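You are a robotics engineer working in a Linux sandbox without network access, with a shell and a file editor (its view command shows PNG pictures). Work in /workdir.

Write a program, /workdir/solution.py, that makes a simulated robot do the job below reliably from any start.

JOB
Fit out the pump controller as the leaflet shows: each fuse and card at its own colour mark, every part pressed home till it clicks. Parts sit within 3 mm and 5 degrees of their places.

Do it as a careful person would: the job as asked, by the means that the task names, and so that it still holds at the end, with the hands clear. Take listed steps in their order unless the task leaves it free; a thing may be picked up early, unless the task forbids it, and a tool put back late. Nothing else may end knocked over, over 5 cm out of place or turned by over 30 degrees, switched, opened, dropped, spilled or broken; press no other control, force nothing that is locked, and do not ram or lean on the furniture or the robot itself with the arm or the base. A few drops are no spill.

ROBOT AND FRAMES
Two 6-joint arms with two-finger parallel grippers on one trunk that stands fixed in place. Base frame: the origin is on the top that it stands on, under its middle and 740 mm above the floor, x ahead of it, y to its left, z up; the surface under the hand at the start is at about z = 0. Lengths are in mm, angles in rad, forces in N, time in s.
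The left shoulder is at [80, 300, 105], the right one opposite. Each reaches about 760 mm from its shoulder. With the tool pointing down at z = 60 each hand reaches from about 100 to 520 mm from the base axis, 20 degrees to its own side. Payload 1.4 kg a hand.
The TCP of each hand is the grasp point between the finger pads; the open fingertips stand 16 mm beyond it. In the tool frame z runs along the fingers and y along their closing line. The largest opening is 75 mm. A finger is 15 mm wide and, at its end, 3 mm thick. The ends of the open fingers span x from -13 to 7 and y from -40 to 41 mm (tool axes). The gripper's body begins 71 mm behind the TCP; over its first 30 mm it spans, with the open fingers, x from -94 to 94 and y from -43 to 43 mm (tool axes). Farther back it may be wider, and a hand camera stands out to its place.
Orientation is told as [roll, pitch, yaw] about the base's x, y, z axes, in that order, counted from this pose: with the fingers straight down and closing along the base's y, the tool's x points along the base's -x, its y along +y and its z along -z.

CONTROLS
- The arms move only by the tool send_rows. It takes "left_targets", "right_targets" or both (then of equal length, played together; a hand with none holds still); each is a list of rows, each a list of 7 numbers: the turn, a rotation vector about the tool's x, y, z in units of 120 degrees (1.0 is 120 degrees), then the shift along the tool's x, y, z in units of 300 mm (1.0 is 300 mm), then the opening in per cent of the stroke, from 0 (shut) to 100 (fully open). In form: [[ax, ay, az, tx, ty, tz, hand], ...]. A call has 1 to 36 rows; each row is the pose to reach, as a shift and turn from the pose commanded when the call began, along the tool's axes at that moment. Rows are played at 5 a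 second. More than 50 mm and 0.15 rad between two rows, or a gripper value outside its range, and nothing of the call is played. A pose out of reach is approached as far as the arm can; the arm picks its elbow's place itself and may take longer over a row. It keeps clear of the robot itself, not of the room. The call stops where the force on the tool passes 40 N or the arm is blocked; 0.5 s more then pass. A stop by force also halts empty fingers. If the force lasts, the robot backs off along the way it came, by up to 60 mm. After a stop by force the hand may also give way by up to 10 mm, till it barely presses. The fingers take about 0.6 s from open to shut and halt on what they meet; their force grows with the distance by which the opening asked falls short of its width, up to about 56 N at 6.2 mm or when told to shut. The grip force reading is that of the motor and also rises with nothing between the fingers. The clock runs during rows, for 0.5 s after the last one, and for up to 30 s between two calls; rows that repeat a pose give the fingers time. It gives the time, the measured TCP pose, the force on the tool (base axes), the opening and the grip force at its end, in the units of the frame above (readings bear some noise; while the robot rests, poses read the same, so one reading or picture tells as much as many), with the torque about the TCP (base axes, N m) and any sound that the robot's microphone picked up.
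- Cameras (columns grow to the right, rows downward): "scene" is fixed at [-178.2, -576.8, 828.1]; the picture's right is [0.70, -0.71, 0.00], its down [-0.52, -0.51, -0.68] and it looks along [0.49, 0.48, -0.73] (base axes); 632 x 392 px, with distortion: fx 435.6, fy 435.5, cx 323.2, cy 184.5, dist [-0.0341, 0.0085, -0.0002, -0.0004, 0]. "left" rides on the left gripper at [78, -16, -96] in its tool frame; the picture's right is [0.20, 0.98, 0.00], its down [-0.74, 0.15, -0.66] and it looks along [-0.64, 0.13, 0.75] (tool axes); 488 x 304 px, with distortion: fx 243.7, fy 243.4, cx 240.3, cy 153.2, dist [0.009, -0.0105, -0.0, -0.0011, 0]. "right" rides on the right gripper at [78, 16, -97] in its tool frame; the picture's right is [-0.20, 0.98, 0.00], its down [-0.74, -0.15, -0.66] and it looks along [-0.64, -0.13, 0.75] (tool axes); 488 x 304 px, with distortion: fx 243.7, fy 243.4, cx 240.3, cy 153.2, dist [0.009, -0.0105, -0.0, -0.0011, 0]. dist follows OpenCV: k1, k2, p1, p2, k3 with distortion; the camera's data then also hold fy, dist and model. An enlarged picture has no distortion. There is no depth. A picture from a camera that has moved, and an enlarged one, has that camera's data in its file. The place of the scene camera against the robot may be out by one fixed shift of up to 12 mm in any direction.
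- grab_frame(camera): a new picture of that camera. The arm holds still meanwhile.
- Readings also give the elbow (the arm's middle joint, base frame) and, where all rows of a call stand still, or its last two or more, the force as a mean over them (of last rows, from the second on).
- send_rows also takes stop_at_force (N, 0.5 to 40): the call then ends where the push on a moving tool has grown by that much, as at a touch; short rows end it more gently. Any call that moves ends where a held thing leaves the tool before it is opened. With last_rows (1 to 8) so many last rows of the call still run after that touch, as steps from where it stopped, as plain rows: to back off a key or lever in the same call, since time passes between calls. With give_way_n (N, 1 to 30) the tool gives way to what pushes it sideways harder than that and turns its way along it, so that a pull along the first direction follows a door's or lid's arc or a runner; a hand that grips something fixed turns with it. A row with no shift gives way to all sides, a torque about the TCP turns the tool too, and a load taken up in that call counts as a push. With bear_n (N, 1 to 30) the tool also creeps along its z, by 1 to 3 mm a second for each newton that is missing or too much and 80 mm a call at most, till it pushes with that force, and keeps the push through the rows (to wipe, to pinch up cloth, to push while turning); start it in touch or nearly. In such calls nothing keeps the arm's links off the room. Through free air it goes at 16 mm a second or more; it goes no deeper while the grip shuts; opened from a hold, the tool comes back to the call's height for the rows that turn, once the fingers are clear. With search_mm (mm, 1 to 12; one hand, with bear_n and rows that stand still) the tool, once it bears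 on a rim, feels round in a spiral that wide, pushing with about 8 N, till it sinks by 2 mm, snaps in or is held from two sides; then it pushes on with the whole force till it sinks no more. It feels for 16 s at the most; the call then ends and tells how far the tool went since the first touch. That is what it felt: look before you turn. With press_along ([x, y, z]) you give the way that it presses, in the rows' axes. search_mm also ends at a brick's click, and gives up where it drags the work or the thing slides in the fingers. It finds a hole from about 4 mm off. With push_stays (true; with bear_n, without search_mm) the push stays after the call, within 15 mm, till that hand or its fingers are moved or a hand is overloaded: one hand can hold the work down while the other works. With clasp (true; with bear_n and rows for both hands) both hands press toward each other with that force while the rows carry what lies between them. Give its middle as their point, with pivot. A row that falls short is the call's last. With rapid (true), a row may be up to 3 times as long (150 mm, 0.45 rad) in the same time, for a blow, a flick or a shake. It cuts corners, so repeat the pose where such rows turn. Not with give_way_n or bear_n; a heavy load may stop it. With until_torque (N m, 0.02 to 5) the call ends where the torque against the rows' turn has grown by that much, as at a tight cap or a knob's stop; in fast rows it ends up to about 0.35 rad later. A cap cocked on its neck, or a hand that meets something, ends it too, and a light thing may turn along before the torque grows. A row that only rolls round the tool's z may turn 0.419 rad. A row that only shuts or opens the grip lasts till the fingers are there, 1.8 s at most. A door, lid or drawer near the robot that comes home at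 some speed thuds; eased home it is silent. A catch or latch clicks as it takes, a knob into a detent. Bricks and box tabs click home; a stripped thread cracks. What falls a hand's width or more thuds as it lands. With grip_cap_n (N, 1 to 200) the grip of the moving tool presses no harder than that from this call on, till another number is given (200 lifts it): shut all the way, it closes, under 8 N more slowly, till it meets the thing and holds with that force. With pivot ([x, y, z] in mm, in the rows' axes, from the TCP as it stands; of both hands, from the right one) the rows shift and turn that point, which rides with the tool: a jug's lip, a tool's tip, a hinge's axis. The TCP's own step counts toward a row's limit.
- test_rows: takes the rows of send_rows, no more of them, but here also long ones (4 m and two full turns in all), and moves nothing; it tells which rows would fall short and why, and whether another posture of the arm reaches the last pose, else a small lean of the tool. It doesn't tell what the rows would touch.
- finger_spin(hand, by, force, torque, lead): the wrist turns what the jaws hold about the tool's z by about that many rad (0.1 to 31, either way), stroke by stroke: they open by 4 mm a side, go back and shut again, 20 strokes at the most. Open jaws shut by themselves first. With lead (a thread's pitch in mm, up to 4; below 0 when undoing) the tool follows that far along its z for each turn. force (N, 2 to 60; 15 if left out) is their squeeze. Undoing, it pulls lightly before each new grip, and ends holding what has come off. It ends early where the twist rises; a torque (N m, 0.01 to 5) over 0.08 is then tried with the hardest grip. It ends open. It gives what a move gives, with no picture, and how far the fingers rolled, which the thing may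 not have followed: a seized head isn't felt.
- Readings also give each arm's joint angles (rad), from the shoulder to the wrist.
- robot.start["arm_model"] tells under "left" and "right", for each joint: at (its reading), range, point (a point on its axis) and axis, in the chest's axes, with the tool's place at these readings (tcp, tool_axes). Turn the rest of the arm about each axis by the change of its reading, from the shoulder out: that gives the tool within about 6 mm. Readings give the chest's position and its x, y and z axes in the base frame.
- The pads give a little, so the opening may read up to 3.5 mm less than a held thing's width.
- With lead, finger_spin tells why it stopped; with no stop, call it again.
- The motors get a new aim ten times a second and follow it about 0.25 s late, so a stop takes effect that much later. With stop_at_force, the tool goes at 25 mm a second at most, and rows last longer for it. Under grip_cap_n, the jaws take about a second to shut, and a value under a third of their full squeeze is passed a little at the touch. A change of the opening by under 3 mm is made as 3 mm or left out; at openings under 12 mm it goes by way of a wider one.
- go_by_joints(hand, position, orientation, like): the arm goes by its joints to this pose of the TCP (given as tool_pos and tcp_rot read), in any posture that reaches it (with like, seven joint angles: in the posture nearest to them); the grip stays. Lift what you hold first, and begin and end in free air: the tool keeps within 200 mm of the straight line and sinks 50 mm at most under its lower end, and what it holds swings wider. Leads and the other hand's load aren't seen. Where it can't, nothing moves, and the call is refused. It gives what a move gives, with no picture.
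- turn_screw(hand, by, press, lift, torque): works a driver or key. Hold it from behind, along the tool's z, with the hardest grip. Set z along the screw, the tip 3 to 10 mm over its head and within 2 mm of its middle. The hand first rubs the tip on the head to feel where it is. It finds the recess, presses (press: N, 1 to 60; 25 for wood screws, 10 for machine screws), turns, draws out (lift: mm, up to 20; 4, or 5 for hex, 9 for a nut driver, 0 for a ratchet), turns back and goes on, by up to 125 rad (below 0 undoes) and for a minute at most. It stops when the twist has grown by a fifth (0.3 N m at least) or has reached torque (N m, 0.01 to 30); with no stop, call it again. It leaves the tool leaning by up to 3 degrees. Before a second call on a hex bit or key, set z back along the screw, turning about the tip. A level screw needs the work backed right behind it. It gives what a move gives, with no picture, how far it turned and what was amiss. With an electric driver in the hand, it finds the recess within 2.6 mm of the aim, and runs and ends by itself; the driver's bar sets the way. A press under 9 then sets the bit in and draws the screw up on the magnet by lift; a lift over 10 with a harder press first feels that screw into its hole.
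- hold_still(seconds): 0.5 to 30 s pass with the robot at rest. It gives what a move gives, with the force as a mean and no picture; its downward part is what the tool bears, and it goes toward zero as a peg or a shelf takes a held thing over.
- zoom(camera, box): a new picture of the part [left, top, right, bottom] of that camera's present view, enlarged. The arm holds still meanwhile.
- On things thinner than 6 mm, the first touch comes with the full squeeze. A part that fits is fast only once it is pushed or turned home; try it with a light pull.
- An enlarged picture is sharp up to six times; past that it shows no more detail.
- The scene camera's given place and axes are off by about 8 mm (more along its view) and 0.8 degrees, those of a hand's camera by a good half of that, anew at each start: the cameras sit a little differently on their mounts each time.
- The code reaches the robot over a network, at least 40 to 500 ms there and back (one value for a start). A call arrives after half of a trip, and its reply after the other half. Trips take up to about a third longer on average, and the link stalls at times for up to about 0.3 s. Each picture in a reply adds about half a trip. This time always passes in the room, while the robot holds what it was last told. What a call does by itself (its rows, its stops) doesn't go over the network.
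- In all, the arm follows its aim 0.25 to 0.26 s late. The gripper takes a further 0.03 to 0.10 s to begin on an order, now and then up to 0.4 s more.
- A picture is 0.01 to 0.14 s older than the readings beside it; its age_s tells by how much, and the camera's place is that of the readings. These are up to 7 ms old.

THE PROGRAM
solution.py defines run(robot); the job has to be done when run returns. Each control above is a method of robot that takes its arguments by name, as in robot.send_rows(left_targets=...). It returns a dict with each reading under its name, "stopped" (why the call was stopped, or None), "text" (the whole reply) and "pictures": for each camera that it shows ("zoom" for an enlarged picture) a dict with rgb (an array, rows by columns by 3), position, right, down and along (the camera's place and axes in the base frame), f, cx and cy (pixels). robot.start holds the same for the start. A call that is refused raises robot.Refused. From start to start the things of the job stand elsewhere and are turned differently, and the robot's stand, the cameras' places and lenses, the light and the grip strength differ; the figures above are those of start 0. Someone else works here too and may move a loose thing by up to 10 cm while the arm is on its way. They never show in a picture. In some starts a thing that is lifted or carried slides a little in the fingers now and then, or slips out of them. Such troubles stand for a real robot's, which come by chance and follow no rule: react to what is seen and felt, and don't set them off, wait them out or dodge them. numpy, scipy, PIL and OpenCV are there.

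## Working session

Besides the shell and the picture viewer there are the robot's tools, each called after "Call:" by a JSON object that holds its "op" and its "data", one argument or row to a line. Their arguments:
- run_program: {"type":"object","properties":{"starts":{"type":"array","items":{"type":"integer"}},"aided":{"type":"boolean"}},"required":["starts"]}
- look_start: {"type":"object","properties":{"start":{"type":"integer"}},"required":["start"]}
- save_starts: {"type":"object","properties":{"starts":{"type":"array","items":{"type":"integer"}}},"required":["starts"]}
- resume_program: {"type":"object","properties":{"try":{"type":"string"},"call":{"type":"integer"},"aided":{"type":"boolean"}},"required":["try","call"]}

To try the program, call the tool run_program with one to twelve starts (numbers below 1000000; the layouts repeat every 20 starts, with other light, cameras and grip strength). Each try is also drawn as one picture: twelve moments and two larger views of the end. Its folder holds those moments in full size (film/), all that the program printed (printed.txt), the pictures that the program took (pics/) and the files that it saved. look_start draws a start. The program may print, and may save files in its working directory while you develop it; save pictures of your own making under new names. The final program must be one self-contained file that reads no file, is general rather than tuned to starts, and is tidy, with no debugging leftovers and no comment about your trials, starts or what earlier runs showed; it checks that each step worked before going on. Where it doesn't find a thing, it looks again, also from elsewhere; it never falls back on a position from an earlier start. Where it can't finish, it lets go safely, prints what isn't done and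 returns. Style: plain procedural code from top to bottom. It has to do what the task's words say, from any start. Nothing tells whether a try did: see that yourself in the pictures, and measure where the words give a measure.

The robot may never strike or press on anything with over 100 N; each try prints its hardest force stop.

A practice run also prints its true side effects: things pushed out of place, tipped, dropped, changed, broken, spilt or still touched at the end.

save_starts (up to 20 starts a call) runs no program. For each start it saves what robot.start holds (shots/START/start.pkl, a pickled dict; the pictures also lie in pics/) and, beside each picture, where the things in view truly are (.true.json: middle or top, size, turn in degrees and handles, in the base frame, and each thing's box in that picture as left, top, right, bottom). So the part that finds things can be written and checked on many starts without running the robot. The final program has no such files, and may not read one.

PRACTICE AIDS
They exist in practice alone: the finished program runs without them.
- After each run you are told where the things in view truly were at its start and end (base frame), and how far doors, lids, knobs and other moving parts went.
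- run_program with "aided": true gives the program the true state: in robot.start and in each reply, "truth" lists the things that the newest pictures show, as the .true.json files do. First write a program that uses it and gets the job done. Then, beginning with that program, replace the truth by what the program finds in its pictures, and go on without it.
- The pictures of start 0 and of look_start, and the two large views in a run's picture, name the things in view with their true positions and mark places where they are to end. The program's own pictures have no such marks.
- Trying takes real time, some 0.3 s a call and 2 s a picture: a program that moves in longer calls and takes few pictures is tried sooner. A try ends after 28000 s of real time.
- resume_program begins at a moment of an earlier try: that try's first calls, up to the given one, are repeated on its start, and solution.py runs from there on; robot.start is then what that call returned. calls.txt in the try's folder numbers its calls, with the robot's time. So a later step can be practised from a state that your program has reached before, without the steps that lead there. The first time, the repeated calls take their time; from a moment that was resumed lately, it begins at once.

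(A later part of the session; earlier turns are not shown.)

View /workdir/v/sc0.png

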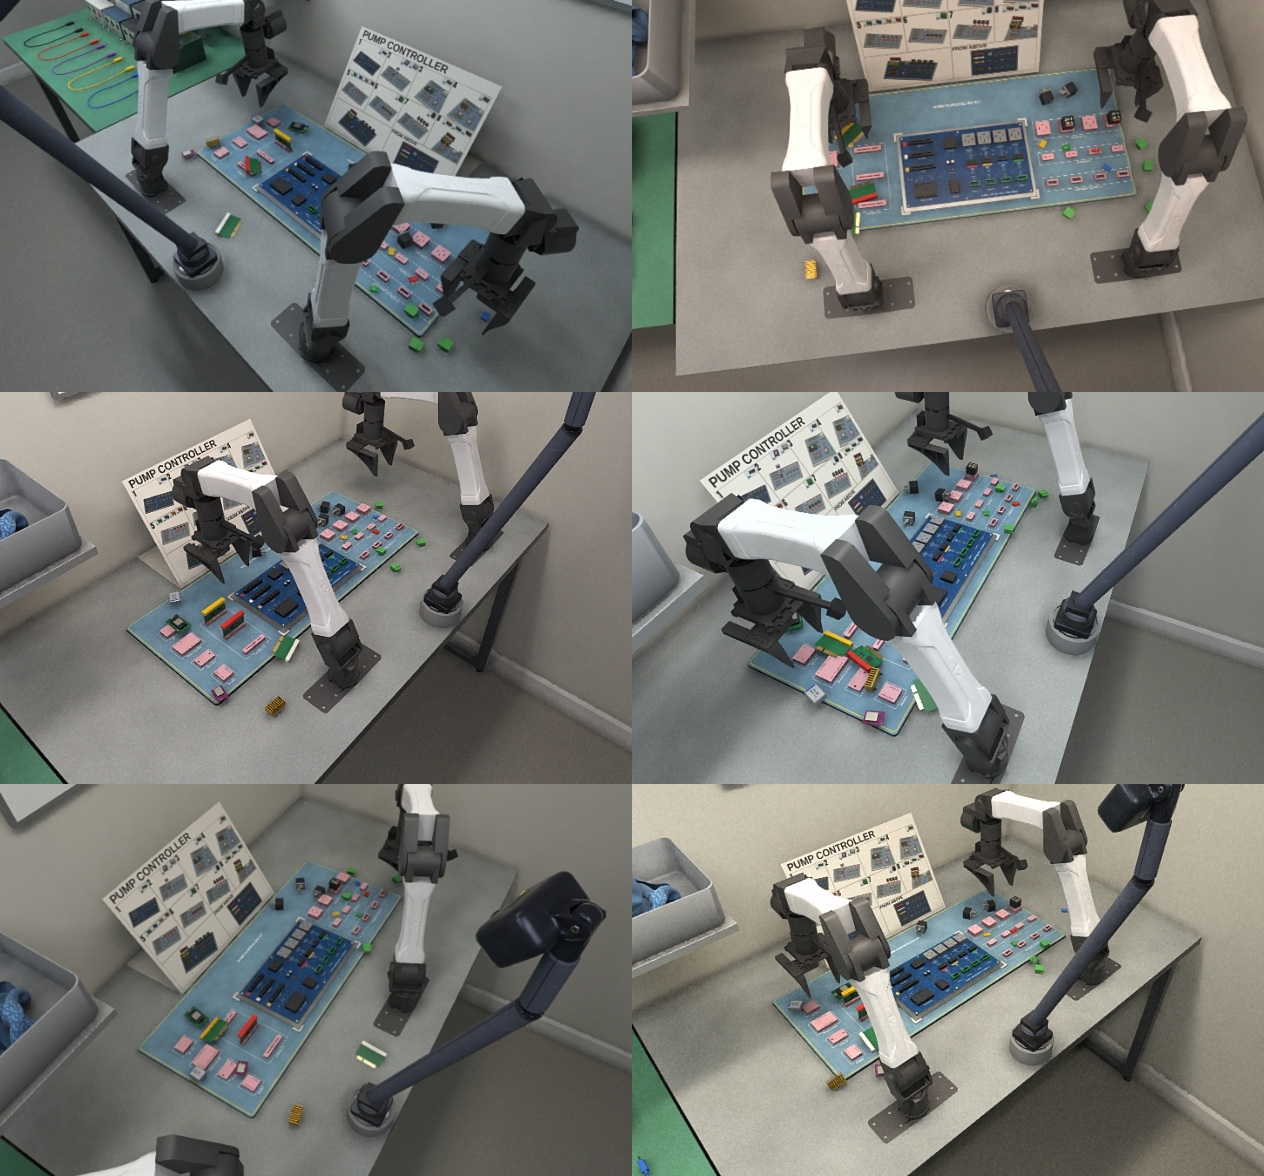

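View /workdir/v/sc1.png

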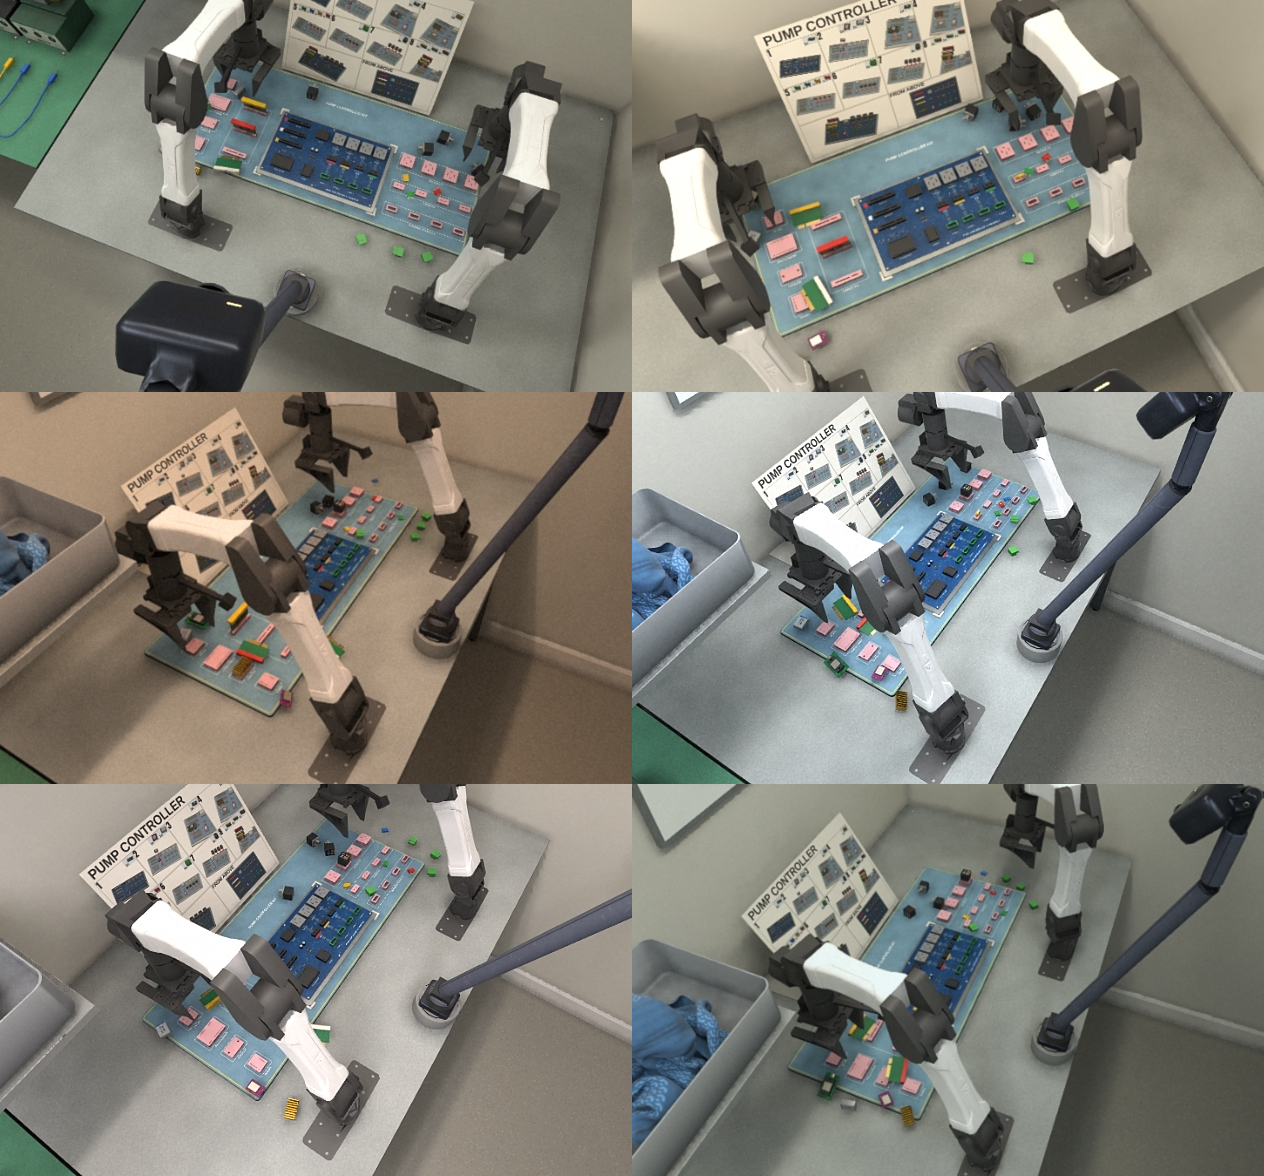

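View /workdir/v/sc2.png

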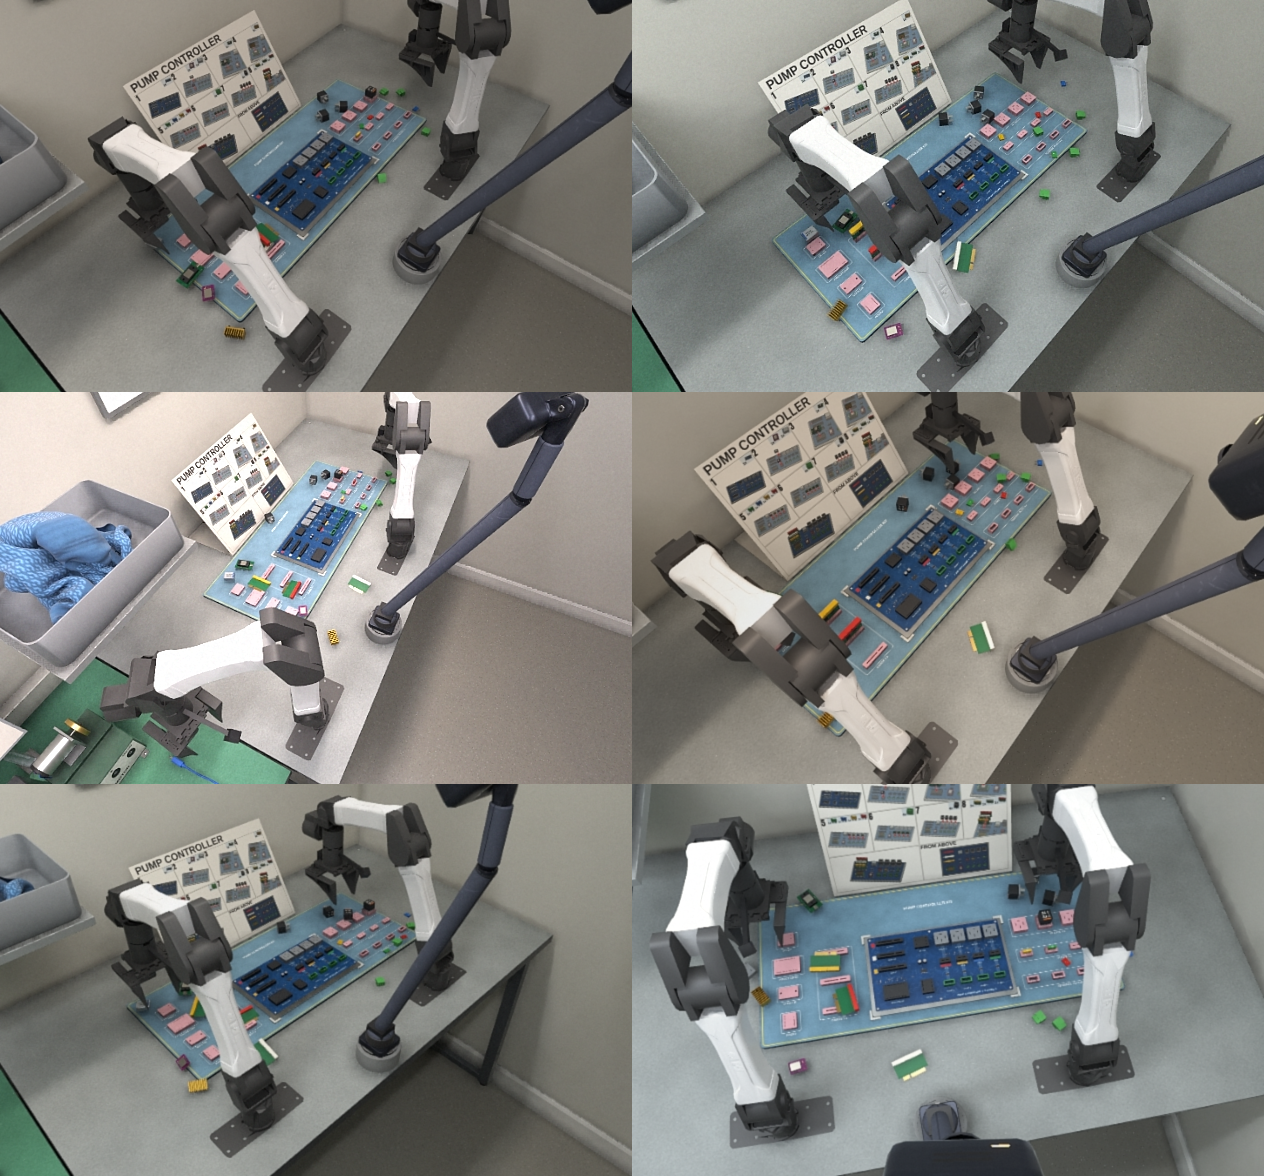

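View /workdir/v/sc3.png

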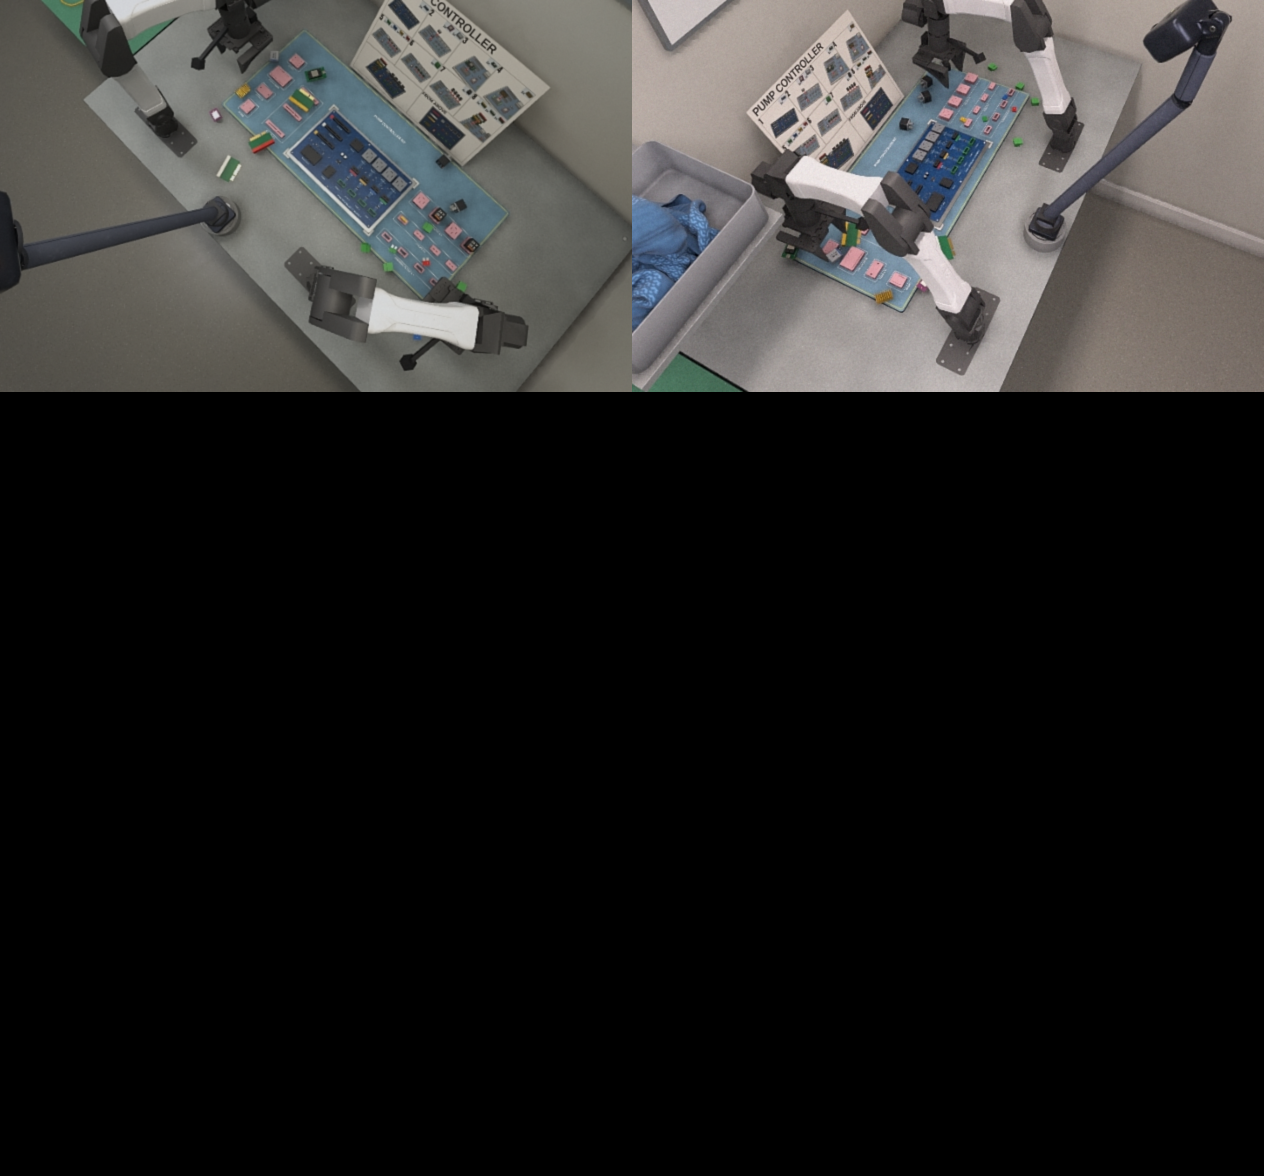

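```bash
cd /workdir; python3 -c "
import json,collections
by=collections.defaultdict(list)
for s in range(20):
    d=json.load(open(f'shots/{s}/pics/000_scene.true.json'))
    for t in d['things']: by[t['name']].append((s,t['centre'],t['yaw'],t['tilt'],t['foot_top_z'],{k:v for k,v in t.items() if k not in ('name','centre','yaw','tilt','foot_top_z','box','size')}))
for k,v in by.items():
    print(k,len(v))
    for r in v: print('   ',r[0],[int(x) for x in r[1]],int(r[2]),r[3],[int(x) for x in r[4]],r[5] or '',end=' |')
    print()
"
```

```text
converter module 20
    0 [414, 306, 18] -90 0 [8, 28]  |    1 [406, 418, 18] 123 0 [8, 28]  |    2 [515, 401, 18] -30 0 [8, 28]  |    3 [372, 334, 18] 162 0 [8, 28]  |    4 [369, 115, 18] 177 0 [8, 28]  |    5 [468, 350, 19] -139 5 [7, 31]  |    6 [429, 334, 21] 166 90 [8, 33]  |    7 [419, 322, 18] -46 0 [8, 28]  |    8 [479, 263, 18] -74 0 [8, 28]  |    9 [500, 244, 18] 98 0 [8, 28]  |    10 [470, 377, 18] 155 0 [8, 28]  |    11 [363, 309, 13] -168 90 [0, 25]  |    12 [492, 325, 18] -167 0 [8, 28]  |    13 [477, 364, 18] -92 0 [8, 28]  |    14 [495, 45, 18] 28 0 [8, 28]  |    15 [515, 289, 18] 14 0 [8, 28]  |    16 [493, 308, 18] 59 0 [8, 28]  |    17 [390, 359, 10] 38 180 [0, 20]  |    18 [411, 224, 18] 42 0 [8, 28]  |    19 [423, 288, 19] 71 8 [7, 31]  |
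wireless module 17
    0 [191, 338, 8] -109 0 [0, 16]  |    2 [220, 515, 16] 75 0 [8, 24]  |    3 [257, 326, 16] 109 0 [8, 24]  |    4 [294, 54, 16] -157 0 [8, 24]  |    5 [176, 302, 8] -122 0 [0, 16]  |    7 [175, 263, 8] -174 0 [0, 16]  |    8 [205, 289, 11] 24 25 [-1, 24]  |    9 [264, 256, 16] 8 0 [8, 24]  |    10 [228, 367, 16] 91 0 [8, 24]  |    11 [293, 273, 16] -133 0 [8, 24]  |    12 [304, 332, 16] -129 0 [8, 24]  |    13 [182, 375, 8] 152 0 [0, 16]  |    14 [228, 53, 16] -146 0 [8, 24]  |    16 [279, 333, 11] -98 25 [-1, 24]  |    17 [161, 262, 8] -171 0 [0, 16]  |    18 [179, 220, 8] -13 0 [0, 16]  |    19 [199, 251, 9] -12 2 [0, 17]  |
processor module 20
    0 [478, 197, 17] 114 0 [8, 26]  |    1 [522, 337, 17] -175 0 [8, 26]  |    2 [442, 448, 20] 180 0 [11, 29]  |    3 [520, 213, 17] 137 0 [8, 26]  |    4 [467, -1, 17] 170 0 [8, 26]  |    5 [437, 230, 17] -91 0 [8, 26]  |    6 [352, 410, 18] 136 3 [7, 29]  |    7 [512, 297, 17] -45 0 [8, 26]  |    8 [483, 210, 17] -177 0 [8, 26]  |    9 [362, 287, 13] 166 17 [-1, 26]  |    10 [530, 303, 17] 7 0 [8, 26]  |    11 [423, 291, 16] 91 19 [-2, 33]  |    12 [367, 327, 18] 96 3 [7, 28]  |    13 [449, 287, 17] 104 0 [8, 26]  |    14 [481, -18, 17] 15 0 [8, 26]  |    15 [524, 214, 17] 20 0 [8, 26]  |    16 [480, 193, 17] -39 0 [8, 26]  |    17 [535, 214, 17] 32 0 [8, 26]  |    18 [454, 105, 17] 150 0 [8, 26]  |    19 [528, 315, 17] -75 0 [8, 26]  |
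finned cooler 19
    0 [264, 321, 19] -26 0 [8, 29]  |    1 [136, 421, 11] 1 0 [0, 21]  |    2 [113, 458, 11] 87 0 [0, 21]  |    3 [295, 265, 19] 101 90 [8, 30]  |    4 [134, 84, 11] -76 0 [0, 21]  |    5 [213, 395, 14] -99 15 [-1, 29]  |    6 [191, 352, 11] 91 90 [0, 22]  |    8 [321, 272, 20] -90 0 [9, 30]  |    9 [188, 285, 9] 124 30 [-5, 24]  |    10 [144, 361, 11] 111 0 [0, 21]  |    11 [235, 287, 14] 127 25 [-4, 32]  |    12 [203, 354, 11] -151 90 [0, 22]  |    13 [294, 426, 15] 100 14 [0, 30]  |    14 [112, 91, 11] -48 0 [0, 21]  |    15 [249, 319, 19] 90 0 [8, 29]  |    16 [206, 345, 9] -120 30 [-5, 24]  |    17 [318, 327, 19] -148 0 [8, 29]  |    18 [278, 213, 19] -2 0 [8, 29]  |    19 [264, 324, 19] -133 0 [8, 29]  |
red blade fuse 19
    0 [302, -351, 11] 149 90 [8, 13]  |    1 [325, -254, 20] -90 0 [10, 29]  |    2 [303, -150, 11] 180 90 [8, 13]  |    3 [242, -344, 11] -128 90 [8, 13]  |    4 [308, -585, 11] -80 90 [8, 13]  |    5 [319, -277, 11] 81 90 [8, 13]  |    6 [347, -233, 11] -40 90 [8, 13]  |    7 [345, -322, 11] 100 90 [8, 13]  |    8 [343, -411, 11] -89 90 [8, 13]  |    9 [293, -367, 11] -37 90 [8, 13]  |    10 [228, -332, 11] 57 90 [8, 13]  |    11 [302, -438, 11] 0 90 [8, 13]  |    12 [349, -336, 11] -96 90 [8, 13]  |    13 [337, -286, 11] 146 90 [8, 13]  |    15 [299, -347, 11] 114 90 [8, 13]  |    16 [235, -385, 11] 73 90 [8, 13]  |    17 [293, -327, 11] -152 90 [8, 13]  |    18 [288, -457, 11] -42 90 [8, 13]  |    19 [232, -351, 11] -70 90 [8, 13]  |
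yellow blade fuse 19
    0 [328, -273, 11] -149 90 [8, 13]  |    1 [361, -134, 11] -35 90 [8, 13]  |    2 [355, -64, 11] 29 90 [8, 13]  |    3 [356, -241, 11] 119 90 [8, 13]  |    4 [341, -468, 11] 52 90 [8, 13]  |    5 [365, -209, 11] -120 90 [8, 13]  |    6 [352, -148, 11] 22 90 [8, 13]  |    7 [325, -242, 20] -90 0 [10, 29]  |    8 [345, -244, 11] -36 90 [8, 13]  |    9 [325, -292, 20] -90 0 [10, 29]  |    10 [353, -195, 11] -134 90 [8, 13]  |    11 [338, -319, 11] 174 90 [8, 13]  |    13 [358, -157, 11] 148 90 [8, 13]  |    14 [325, -442, 20] -90 0 [10, 29]  |    15 [356, -230, 11] 14 90 [8, 13]  |    16 [344, -235, 11] 116 90 [8, 13]  |    17 [325, -242, 20] -90 0 [10, 29]  |    18 [325, -342, 20] -90 0 [10, 29]  |    19 [344, -246, 11] -10 90 [8, 13]  |
blue blade fuse 18
    0 [340, -499, 3] 14 90 [0, 5]  |    1 [280, -273, 11] 47 90 [8, 13]  |    2 [344, -200, 11] 30 90 [8, 13]  |    3 [339, -445, 6] 43 111 [0, 12]  |    4 [352, -612, 11] -45 90 [8, 13]  |    5 [298, -476, 3] -134 90 [0, 5]  |    7 [356, -424, 11] -42 90 [8, 13]  |    8 [379, -504, 3] 48 90 [0, 5]  |    9 [285, -398, 11] 51 90 [8, 13]  |    10 [371, -440, 3] -140 90 [0, 5]  |    11 [360, -526, 3] 160 90 [0, 5]  |    12 [259, -459, 3] 86 90 [0, 5]  |    13 [364, -439, 3] 138 90 [0, 5]  |    14 [336, -644, 6] 171 60 [-2, 14]  |    15 [297, -506, 3] -55 90 [0, 5]  |    16 [308, -495, 3] 177 90 [0, 5]  |    18 [139, -564, 3] -46 90 [0, 5]  |    19 [268, -385, 11] 82 90 [8, 13]  |
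green blade fuse 20
    0 [231, -302, 11] -62 90 [8, 13]  |    1 [347, -189, 11] -78 90 [8, 13]  |    2 [352, -106, 11] -45 90 [8, 13]  |    3 [296, -273, 11] -72 90 [8, 13]  |    4 [284, -503, 11] 178 90 [8, 13]  |    5 [280, -240, 11] 170 90 [8, 13]  |    6 [313, -176, 11] 106 90 [8, 13]  |    7 [330, -267, 11] 53 90 [8, 13]  |    8 [235, -363, 11] 119 90 [8, 13]  |    9 [282, -334, 11] 136 90 [8, 13]  |    10 [304, -316, 11] -74 90 [8, 13]  |    11 [248, -372, 11] -95 90 [8, 13]  |    12 [347, -287, 11] -52 90 [8, 13]  |    13 [226, -201, 11] -43 90 [8, 13]  |    14 [343, -487, 11] -6 90 [8, 13]  |    15 [352, -275, 11] 99 90 [8, 13]  |    16 [226, -300, 11] 83 90 [8, 13]  |    17 [325, -298, 20] -90 0 [10, 29]  |    18 [253, -376, 11] -70 90 [8, 13]  |    19 [287, -281, 11] 126 90 [8, 13]  |
terminal plug 75
    0 [192, -439, 7] -166 90 [0, 14]  |    0 [232, -476, 7] 9 90 [0, 14]  |    0 [239, -390, 15] 2 90 [8, 22]  |    1 [189, -169, 7] 139 90 [0, 14]  |    1 [277, -373, 7] -103 90 [0, 14]  |    1 [178, -357, 7] 28 90 [0, 14]  |    1 [332, -368, 7] -61 90 [0, 14]  |    2 [172, -60, 7] 73 90 [0, 14]  |    2 [377, -262, 7] -45 90 [0, 14]  |    2 [182, -194, 7] -40 90 [0, 14]  |    2 [239, -83, 15] -89 90 [8, 22]  |    3 [219, -236, 15] -171 90 [8, 22]  |    3 [197, -371, 12] -89 180 [0, 23]  |    3 [298, -382, 15] 86 90 [8, 22]  |    3 [187, -418, 7] 50 90 [0, 14]  |    4 [209, -397, 15] 30 90 [8, 22]  |    4 [391, -656, 7] 102 90 [0, 14]  |    4 [253, -691, 7] 64 90 [0, 14]  |    4 [349, -544, 15] -90 90 [8, 22]  |    5 [165, -215, 7] 129 90 [0, 14]  |    5 [198, -231, 11] -176 59 [-4, 27]  |    5 [219, -297, 15] 169 90 [8, 22]  |    6 [168, -98, 7] 128 90 [0, 14]  |    6 [182, -255, 7] -140 90 [0, 14]  |    6 [170, -188, 7] 3 90 [0, 14]  |    6 [376, -398, 7] -37 90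 [0, 14]  |    7 [159, -178, 7] -29 90 [0, 14]  |    7 [224, -317, 15] -89 90 [8, 22]  |    7 [373, -482, 7] 21 90 [0, 14]  |    7 [316, -500, 7] 160 90 [0, 14]  |    8 [301, -238, 15] 28 90 [8, 22]  |    8 [179, -402, 7] -103 90 [0, 14]  |    8 [174, -357, 7] 103 90 [0, 14]  |    8 [172, -306, 7] 124 90 [0, 14]  |    9 [181, -229, 7] 149 90 [0, 14]  |    9 [222, -425, 15] -41 90 [8, 22]  |    9 [229, -329, 15] 25 90 [8, 22]  |    10 [286, -208, 15] 158 90 [8, 22]  |    10 [279, -437, 7] 2 90 [0, 14]  |    10 [200, -427, 7] 77 90 [0, 14]  |    10 [183, -362, 7] -67 90 [0, 14]  |    11 [303, -280, 15] 53 90 [8, 22]  |    11 [289, -522, 7] -118 90 [0, 14]  |    11 [177, -441, 7] -128 90 [0, 14]  |    11 [234, -502, 7] 162 90 [0, 14]  |    12 [193, -161, 8] 49 50 [-5, 20]  |    12 [187, -384, 7] -175 90 [0, 14]  |    12 [381, -463, 7] -10 90 [0, 14]  |    12 [338, -493, 7] -21 90 [0, 14]  |    13 [169, -93, 7] -58 90 [0, 14]  |    13 [301, -232, 15] -111 90 [8, 22]  |    13 [257, -365, 7] 135 90 [0, 14]  |    13 [193, -247, 7] 135 90 [0, 14]  |    14 [238, -436, 15] -16 90 [8, 22]  |    14 [228, -680, 7] -121 90 [0, 14]  |    14 [196, -495, 8] 133 50 [-5, 22]  |    14 [194, -643, 7] 156 90 [0, 14]  |    15 [202, -231, 9] 90 39 [-4, 23]  |    15 [401, -443, 12] -96 62 [-4, 28]  |    15 [291, -428, 15] -75 90 [8, 22]  |    15 [337, -386, 17] 130 99 [8, 25]  |    16 [160, -191, 7] -120 90 [0, 14]  |    16 [232, -347, 15] -87 90 [8, 22]  |    16 [260, -445, 8] -33 96 [0, 17]  |    17 [179, -235, 7] 23 90 [0, 14]  |    17 [158, -274, 7] 117 90 [0, 14]  |    17 [375, -454, 7] -59 90 [0, 14]  |    18 [207, -323, 14] -137 110 [0, 29]  |    18 [355, -401, 15] 7 90 [8, 22]  |    18 [305, -564, 7] -75 90 [0, 14]  |    18 [210, -395, 15] 52 90 [8, 22]  |    19 [172, -244, 7] 126 90 [0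, 14]  |    19 [187, -411, 7] -148 90 [0, 14]  |    19 [251, -450, 7] 173 90 [0, 14]  |    19 [359, -490, 7] 75 90 [0, 14]  |
cube relay 80
    0 [462, -44, 21] -114 90 [8, 34]  |    0 [467, -291, 21] 122 90 [8, 34]  |    0 [369, -270, 21] -110 91 [8, 34]  |    0 [395, -408, 29] -90 0 [10, 47]  |    1 [475, -162, 21] 111 90 [8, 34]  |    1 [395, -198, 29] -90 0 [10, 47]  |    1 [480, -216, 21] 149 90 [8, 34]  |    1 [395, -308, 29] -90 0 [10, 47]  |    2 [491, 137, 21] -153 90 [8, 34]  |    2 [444, -75, 21] 145 90 [8, 34]  |    2 [442, -145, 21] 136 90 [8, 34]  |    2 [489, -131, 21] 103 90 [8, 34]  |    3 [456, -154, 21] 145 90 [8, 34]  |    3 [420, -278, 23] 0 97 [8, 38]  |    3 [516, -276, 21] 114 90 [8, 34]  |    3 [395, -408, 29] -90 0 [10, 47]  |    4 [504, -412, 21] 111 90 [8, 34]  |    4 [487, -513, 21] 156 90 [8, 34]  |    4 [395, -554, 29] -90 0 [10, 47]  |    4 [425, -509, 21] 138 90 [8, 34]  |    5 [502, -77, 21] 154 90 [8, 34]  |    5 [449, -297, 21] 126 90 [8, 34]  |    5 [459, -230, 21] -164 90 [8, 34]  |    5 [395, -358, 29] -90 0 [10, 47]  |    6 [499, 149, 21] 117 90 [8, 34]  |    6 [488, -216, 21] -137 90 [8, 34]  |    6 [441, -175, 21] 144 90 [8, 34]  |    6 [433, -313, 21] 154 90 [8, 34]  |    7 [511, -209, 21] 155 90 [8, 34]  |    7 [446, -297, 21] -142 90 [8, 34]  |    7 [511, -290, 21] -122 90 [8, 34]  |    7 [464, -343, 21] 82 90 [8, 34]  |    8 [456, -71, 21] -178 90 [8, 34]  |    8 [395, -298, 29] -90 0 [10, 47]  |    8 [444, -328, 21] -132 90 [8, 34]  |    8 [452, -278, 21] 173 90 [8, 34]  |    9 [473, -280, 21] -145 90 [8, 34]  |    9 [395, -348, 29] -90 0 [10, 47]  |    9 [470, -356, 21] -173 90 [8, 34]  |    9 [460, -462, 21] -134 90 [8, 34]  |    10 [466, -77, 21] 102 90 [8, 34]  |    10 [395, -248, 29] -90 0 [10, 47]  |    10 [507, -272,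 21] 175 90 [8, 34]  |    10 [459, -273, 21] -112 90 [8, 34]  |    11 [488, -272, 21] -144 90 [8, 34]  |    11 [434, -330, 21] -149 90 [8, 34]  |    11 [496, -371, 21] 140 90 [8, 34]  |    11 [395, -458, 29] -90 0 [10, 47]  |    12 [456, -244, 21] 125 90 [8, 34]  |    12 [436, -313, 21] 112 90 [8, 34]  |    12 [503, -313, 21] 170 90 [8, 34]  |    12 [395, -408, 29] -90 0 [10, 47]  |    13 [503, -93, 21] -153 90 [8, 34]  |    13 [478, -173, 21] 125 90 [8, 34]  |    13 [427, -171, 21] 138 90 [8, 34]  |    13 [503, -223, 21] 153 90 [8, 34]  |    14 [515, -233, 21] 167 90 [8, 34]  |    14 [475, -491, 21] 142 90 [8, 34]  |    14 [395, -554, 29] -90 0 [10, 47]  |    14 [449, -542, 21] 127 90 [8, 34]  |    15 [482, -166, 21] -119 90 [8, 34]  |    15 [427, -289, 21] 133 90 [8, 34]  |    15 [499, -276, 21] 98 90 [8, 34]  |    15 [458, -341, 21] -133 90 [8, 34]  |    16 [503, -157, 21] -149 90 [8, 34]  |    16 [404, -325, 29] 48 0 [10, 47]  |    16 [476, -310, 21] -102 90 [8, 34]  |    16 [395, -408, 29] -90 0 [10, 47]  |    17 [478, -253, 21] -139 90 [8, 34]  |    17 [395, -298, 29] -90 0 [10, 47]  |    17 [510, -299, 21] -177 90 [8, 34]  |    17 [447, -329, 21] -145 90 [8, 34]  |    18 [520, -313, 21] -134 90 [8, 34]  |    18 [395, -398, 29] -90 0 [10, 47]  |    18 [448, -420, 21] 172 90 [8, 34]  |    18 [395, -508, 29] -90 0 [10, 47]  |    19 [475, -153, 21] -173 90 [8, 34]  |    19 [509, -325, 21] 127 90 [8, 34]  |    19 [482, -269, 21] 116 90 [8, 34]  |    19 [491, -413, 21] 117 90 [8, 34]  |
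red output card 11
    0 [283, 163, 18] -126 68 [2, 35]  |    1 [297, 295, 12] -80 81 [3, 21]  |    5 [331, 222, 32] -90 0 [10, 54]  |    6 [331, 272, 32] -90 0 [10, 54]  |    7 [331, 172, 32] -90 0 [10, 54]  |    9 [361, 154, 12] 86 81 [3, 21]  |    12 [308, 151, 22] 174 76 [9, 35]  |    14 [301, -3, 12] -87 81 [3, 21]  |    15 [331, 172, 32] -90 0 [10, 54]  |    16 [295, 148, 12] 86 81 [3, 21]  |    17 [281, 155, 19] 11 92 [8, 30]  |
white sensor card 2
    6 [233, 275, 12] -79 81 [3, 21]  |    17 [125, 41, 4] 106 81 [-5, 13]  |
```

```bash
cd /workdir; cat > solution.py <<'EOF'
import numpy as np, cv2, time, pickle, os, sys
def save(name, r):
    for c,p in r['pictures'].items():
        cv2.imwrite(f'{name}_{c}.png', p['rgb'][:,:,::-1])
        print(name,c,{k:(v if k!='rgb' else v.shape) for k,v in p.items()})
def run(robot):
    print([a for a in dir(robot) if not a.startswith('_')])
    print(robot.start.get('truth'))
    print(os.cpu_count(), sys.version)
    for i,b in enumerate([[130,0,250,75],[200,20,320,95],[140,50,260,125],[220,60,340,135],[160,100,280,175],[220,150,400,280],[120,180,260,340],[350,90,480,220]]):
        r=robot.zoom(camera='scene',box=b); save(f'z{i}',r)
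        if i==0: print(r['text'], list(r))
    r=robot.send_rows(left_targets=[[0,0,0,0,0,-0.1,100],[0,0,0,0,0,-0.2,100]])
    print(r['text'], list(r), list(r['pictures']))
    r=robot.test_rows(left_targets=[[0,0,0,0,-1,0,100],[0,0,0,0,-2,0,100],[0,0,0,0,-3,0,100]])
    print(r['text'], list(r))
    r=robot.grab_frame(camera='left')
    print(r['text'], list(r))
    r=robot.hold_still(seconds=0.5)
    print(r['text'], list(r))
EOF
```

```text
(no output)
```

Call:
{"op": "run_program", "data": {
  "starts": [7],
  "aided": true
}}

```text
start 7: the program ran to its end; ended at 5 s after 12 calls; force stops 0; side effects: none; picture: runs/003_start7/film.png
truly, at the start (base frame, mm): converter module middle [419.0, 322.0, 18.0], turned -46.0 degrees; wireless module middle [175.0, 263.0, 8.0], turned -174.0 degrees; processor module middle [512.0, 297.0, 17.0], turned -45.0 degrees; red blade fuse middle [345.0, -322.0, 11.0], turned 100.0 degrees; yellow blade fuse middle [325.0, -242.0, 20.0], turned -90.0 degrees; blue blade fuse middle [356.0, -424.0, 11.0], turned -42.0 degrees; green blade fuse middle [330.0, -267.0, 11.0], turned 53.0 degrees; terminal plug middle [159.0, -178.0, 7.0], turned -29.0 degrees; terminal plug middle [224.0, -317.0, 15.0], turned -89.0 degrees; terminal plug middle [373.0, -482.0, 7.0], turned 21.0 degrees; terminal plug middle [316.0, -500.0, 7.0], turned 160.0 degrees; cube relay middle [511.0, -209.0, 21.0], turned 155.0 degrees; cube relay middle [446.0, -297.0, 21.0], turned -142.0 degrees; cube relay middle [511.0, -290.0, 21.0], turned -122.0 degrees; cube relay middle [464.0, -343.0, 21.0], turned 82.0 degrees; red output card middle [331.0, 172.0, 32.0], turned -90.0 degrees
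truly, at the end (base frame, mm): converter module middle [419.0, 322.0, 18.0], turned -46.0 degrees; wireless module middle [175.0, 263.0, 8.0], turned -174.0 degrees; processor module middle [512.0, 297.0, 17.0], turned -45.0 degrees; red blade fuse middle [345.0, -322.0, 11.0], turned 100.0 degrees; yellow blade fuse middle [325.0, -242.0, 20.0], turned -90.0 degrees; blue blade fuse middle [356.0, -424.0, 11.0], turned -42.0 degrees; green blade fuse middle [330.0, -267.0, 11.0], turned 53.0 degrees; terminal plug middle [159.0, -178.0, 7.0], turned -29.0 degrees; terminal plug middle [224.0, -317.0, 15.0], turned -89.0 degrees; terminal plug middle [373.0, -482.0, 7.0], turned 21.0 degrees; terminal plug middle [316.0, -500.0, 7.0], turned 160.0 degrees; cube relay middle [511.0, -209.0, 21.0], turned 155.0 degrees; cube relay middle [446.0, -297.0, 21.0], turned -142.0 degrees; cube relay middle [511.0, -290.0, 21.0], turned -122.0 degrees; cube relay middle [464.0, -343.0, 21.0], turned 82.0 degrees; red output card middle [331.0, 172.0, 32.0], turned -90.0 degrees
 2: joint 4 at its end (1 is at the shoulder); short by 26.0 mm and 0.0 rad)
right_tool_pos: [398.2, -297.0, 118.7]
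right_tcp_rot: [0.002, 0.028, -0.002]
right_contact_force: [-0.2, 0.0, 1.1]
right_torque: [0.01, -0.04, 0.01]
right_width: 74.9
right_gripper_force: 0.1
right_joint angles: [0.007, 0.461, 0.0, 1.286, 1.422, 1.569, 0.007]
right_elbow: [196.9, -299.0, 341.9]
left joints allow a turn about the tool's z of: [2.094, -2.094]
chest position: [0.1, -0.0, 105.0]
chest axes: [[1.0, 0.0, 0.0], [0.0, 1.0, 0.0], [0.0, 0.0, 1.0]] ['stopped', 'text', 'time_s', 'left_tool_pos', 'left_tcp_rot', 'left_contact_force', 'left_torque', 'left_width', 'left_gripper_force', 'left_joint angles', 'left_elbow', 'left hand out of reach, approached as far as the arm can', 'right_tool_pos', 'right_tcp_rot', 'right_contact_force', 'right_torque', 'right_width', 'right_gripper_force', 'right_joint angles', 'right_elbow', "left joints allow a turn about the tool's z of", 'chest position', 'chest axes', 'truth', 'pictures'] []
left hand would fall short: row 1, 2, 3 (row 1: joint 4 at its end (1 is at the shoulder); short by 220.0 mm and 0.0 rad; no clear posture reaches the last pose from here) ['stopped', 'text', 'left hand would fall short', 'truth', 'pictures']
taken ['stopped', 'text', 'taken', 'truth', 'pictures']
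time_s: 4.5
left_tool_pos: [397.0, 296.8, 147.2]
left_tcp_rot: [-0.005, 0.021, 0.0]
left_contact_force: [-0.6, -0.2, -0.6]
left_mean force: [-0.42, 0.16, -0.31]
left_torque: [-0.01, 0.01, 0.01]
left_width: 74.9
left_gripper_force: 0.0
left_joint angles: [0.007, 0.463, 0.0, 1.169, 1.531, 1.566, 0.005]
left_elbow: [198.0, 298.9, 341.0]
right_tool_pos: [398.2, -297.1, 118.7]
right_tcp_rot: [0.002, 0.028, -0.002]
right_contact_force: [-0.1, 0.3, 0.3]
right_mean force: [0.38, 0.15, -0.15]
right_torque: [-0.01, 0.0, 0.0]
right_width: 74.9
right_gripper_force: 0.0
right_joint angles: [0.007, 0.461, 0.0, 1.286, 1.422, 1.569, 0.007]
right_elbow: [196.9, -299.0, 341.9]
chest position: [0.1, -0.0, 105.0]
chest axes: [[1.0, 0.0, 0.0], [0.0, 1.0, 0.0], [0.0, 0.0, 1.0]] ['stopped', 'text', 'time_s', 'left_tool_pos', 'left_tcp_rot', 'left_contact_force', 'left_mean force', 'left_torque', 'left_width', 'left_gripper_force', 'left_joint angles', 'left_elbow', 'right_tool_pos', 'right_tcp_rot', 'right_contact_force', 'right_mean force', 'right_torque', 'right_width', 'right_gripper_force', 'right_joint angles', 'right_elbow', 'chest position', 'chest axes', 'truth', 'pictures']
```

```bash
cd /workdir/runs/003_start7; ls . pics film; cut -c1-700 printed.txt | head -80; cat calls.txt
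```

```text
.:
calls.txt
film
film.png
pics
printed.txt
solution.py
z0_zoom.png
z1_zoom.png
z2_zoom.png
z3_zoom.png
z4_zoom.png
z5_zoom.png
z6_zoom.png
z7_zoom.png

film:
00_0s.png
01_0s.png
02_0s.png
03_0s.png
04_0s.png
05_0s.png
06_5s.png
07_5s.png
08_5s.png
09_5s.png
10_5s.png
11_5s.png

pics:
000_left.json
000_left.png
000_right.json
000_right.png
000_scene.json
000_scene.png
001_zoom.json
001_zoom.png
002_zoom.json
002_zoom.png
003_zoom.json
003_zoom.png
004_zoom.json
004_zoom.png
005_zoom.json
005_zoom.png
006_zoom.json
006_zoom.png
007_zoom.json
007_zoom.png
008_zoom.json
008_zoom.png
011_left.json
011_left.png
['Refused', 'start']
[{'name': 'converter module', 'centre': [419.0, 322.0, 18.0], 'size': [32.0, 25.0, 20.0], 'yaw': -46.0, 'tilt': 0, 'foot_top_z': [8.0, 28.0]}, {'name': 'wireless module', 'centre': [175.0, 263.0, 8.0], 'size': [25.0, 34.0, 16.0], 'yaw': -174.0, 'tilt': 0, 'foot_top_z': [0.0, 16.0]}, {'name': 'processor module', 'centre': [512.0, 297.0, 17.0], 'size': [56.0, 34.0, 18.0], 'yaw': -45.0, 'tilt': 0, 'foot_top_z': [8.0, 26.0]}, {'name': 'red blade fuse', 'centre': [345.0, -322.0, 11.0], 'size': [19.0, 5.0, 19.0], 'yaw': 100.0, 'tilt': 90, 'foot_top_z': [8.0, 13.0]}, {'name': 'yellow blade fuse', 'centre': [325.0, -242.0, 20.0], 'size': [19.0, 5.0, 19.0], 'yaw': -90.0, 'tilt': 0, 'foot_top_z': [10.
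2 3.13.15 (main, Aug  5 2026, 12:25:43) [GCC 15.3.0]
z0 zoom {'position': array([ -68.6,   89.7, 1062.8]), 'right': array([-0.3903, -0.9207,  0.    ]), 'down': array([-0.8402,  0.3561, -0.4089]), 'along': array([ 0.3765, -0.1596, -0.9126]), 'f': 2718.2, 'cx': 999.7, 'cy': 949.1, 'age_s': 0.072, 'rgb': (389, 632, 3)}
5.10 times; it has an f, cx and cy of its own ['stopped', 'text', '5.10 times; it has an f, cx and cy of its own', 'truth', 'pictures']
z1 zoom {'position': array([ -68.6,   89.7, 1062.8]), 'right': array([-0.3903, -0.9207,  0.    ]), 'down': array([-0.8402,  0.3561, -0.4089]), 'along': array([ 0.3765, -0.1596, -0.9126]), 'f': 2740.1, 'cx': 642.4, 'cy': 850.2, 'age_s': 0.082, 'rgb': (389, 632, 3)}
z2 zoom {'position': array([ -68.6,   89.7, 1062.8]), 'right': array([-0.3903, -0.9207,  0.    ]), 'down': array([-0.8402,  0.3561, -0.4089]), 'along': array([ 0.3765, -0.1596, -0.9126]), 'f': 2736.9, 'cx': 951.4, 'cy': 695.2, 'age_s': 0.093, 'rgb': (389, 632, 3)}
z3 zoom {'position': array([ -68.6,   89.7, 1062.8]), 'right': array([-0.3903, -0.9207,  0.    ]), 'down': array([-0.8402,  0.3561, -0.4089]), 'along': array([ 0.3765, -0.1596, -0.9126]), 'f': 2752.8, 'cx': 539.7, 'cy': 645.5, 'age_s': 0.103, 'rgb': (389, 632, 3)}
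z4 zoom {'position': array([ -68.6,   89.7, 1062.8]), 'right': array([-0.3903, -0.9207,  0.    ]), 'down': array([-0.8402,  0.3561, -0.4089]), 'along': array([ 0.3765, -0.1596, -0.9126]), 'f': 2756.0, 'cx': 851.4, 'cy': 438.6, 'age_s': 0.114, 'rgb': (389, 632, 3)}
z5 zoom {'position': array([ -68.6,   89.7, 1062.8]), 'right': array([-0.3903, -0.9207,  0.    ]), 'down': array([-0.8402,  0.3561, -0.4089]), 'along': array([ 0.3765, -0.1596, -0.9126]), 'f': 1592.5, 'cx': 355.5, 'cy': 103.2, 'age_s': 0.058, 'rgb': (389, 632, 3)}
z6 zoom {'position': array([ -68.6,   89.7, 1062.8]), 'right': array([-0.3903, -0.9207,  0.    ]), 'down': array([-0.8402,  0.3561, -0.4089]), 'along': array([ 0.3765, -0.1596, -0.9126]), 'f': 1286.1, 'cx': 639.2, 'cy': 10.9, 'age_s': 0.068, 'rgb': (389, 632, 3)}
z7 zoom {'position': array([ -68.6,   89.7, 1062.8]), 'right': array([-0.3903, -0.9207,  0.    ]), 'down': array([-0.8402,  0.3561, -0.4089]), 'along': array([ 0.3765, -0.1596, -0.9126]), 'f': 1588.3, 'cx': 41.2, 'cy': 282.9, 'age_s': 0.078, 'rgb': (389, 632, 3)}
time_s: 3.1
left_tool_pos: [397.3, 296.4, 147.6]
left_tcp_rot: [-0.005, 0.017, -0.002]
left_contact_force: [6.4, 1.0, 2.1]
left_torque: [0.01, 0.04, 0.01]
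left_width: 74.9
left_gripper_force: 0.1
left_joint angles: [0.007, 0.461, 0.0, 1.168, 1.531, 1.566, 0.007]
left_elbow: [197.0, 299.2, 340.9]
left hand out of reach, approached as far as the arm can: row 2 (row 2: joint 4 at its end (1 is at the shoulder); short by 26.0 mm and 0.0 rad)
right_tool_pos: [398.2, -297.0, 118.7]
right_tcp_rot: [0.002, 0.028, -0.002]
right_contact_force: [-0.2, 0.0, 1.1]
right_torque: [0.01, -0.04, 0.01]
right_width: 74.9
right_gripper_force: 0.1
right_joint angles: [0.007, 0.461, 0.0, 1.286, 1.422, 1.569, 0.007]
right_elbow: [196.9, -299.0, 341.9]
left joints allow a turn about the tool's z of: [2.094, -2.094]
chest position: [0.1, -0.0, 105.0]
chest axes: [[1.0, 0.0, 0.0], [0.0, 1.0, 0.0], [0.0, 0.0, 1.0]] ['stopped', 'text', 'time_s', 'left_tool_pos', 'left_tcp_rot', 'left_contact_force', 'left_torque', 'left_width', 'left_gripper_force', 'left_joint angles', 'left_elbow', 'left hand out of reach, approached as far as the arm can', 'right_tool_pos', 'right_tcp_rot', 'right_contact_force', 'right_torque', 'right_width', 'right_gripper_force', 'right_joint angles', 'right_elbow', "left joints allow a turn about the tool's z of", 'chest position', 'chest axes', 'truth', 'pictures'] []
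left hand would fall short: row 1, 2, 3 (row 1: joint 4 at its end (1 is at the shoulder); short by 220.0 mm and 0.0 rad; no clear posture reaches the last pose from here) ['stopped', 'text', 'left hand would fall short', 'truth', 'pictures']
taken ['stopped', 'text', 'taken', 'truth', 'pictures']
time_s: 4.5
left_tool_pos: [397.0, 296.8, 147.2]
left_tcp_rot: [-0.005, 0.021, 0.0]
left_contact_force: [-0.6, -0.2, -0.6]
left_mean force: [-0.42, 0.16, -0.31]
left_torque: [-0.01, 0.01, 0.01]
left_width: 74.9
left_gripper_force: 0.0
left_joint angles: [0.007, 0.463, 0.0, 1.169, 1.531, 1.566, 0.005]
left_elbow: [198.0, 298.9, 341.0]
right_tool_pos: [398.2, -297.1, 118.7]
right_tcp_rot: [0.002, 0.028, -0.002]
right_contact_force: [-0.1, 0.3, 0.3]
right_mean force: [0.38, 0.15, -0.15]
right_torque: [-0.01, 0.0, 0.0]
right_width: 74.9
right_gripper_force: 0.0
right_joint angles: [0.007, 0.461, 0.0, 1.286, 1.422, 1.569, 0.007]
right_elbow: [196.9, -299.0, 341.9]
chest position: [0.1, -0.0, 105.0]
chest axes: [[1.0, 0.0, 0.0], [0.0, 1.0, 0.0], [0.0, 0.0, 1.0]] ['stopped', 'text', 'time_s', 'left_tool_pos', 'left_tcp_rot', 'left_contact_force', 'left_mean force', 'left_torque', 'left_width', 'left_gripper_force', 'left_joint angles', 'left_elbow', 'right_tool_pos', 'right_tcp_rot', 'right_contact_force', 'right_mean force', 'right_torque', 'right_width', 'right_gripper_force', 'right_joint angles', 'right_elbow', 'chest position', 'chest axes', 'truth', 'pictures']
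1 0.1 s zoom
2 0.5 s zoom
3 0.7 s zoom
4 0.9 s zoom
5 1.1 s zoom
6 1.3 s zoom
7 1.6 s zoom
8 1.8 s zoom
9 3.1 s send_rows
10 3.2 s test_rows
11 3.3 s grab_frame
12 4.5 s hold_still
```

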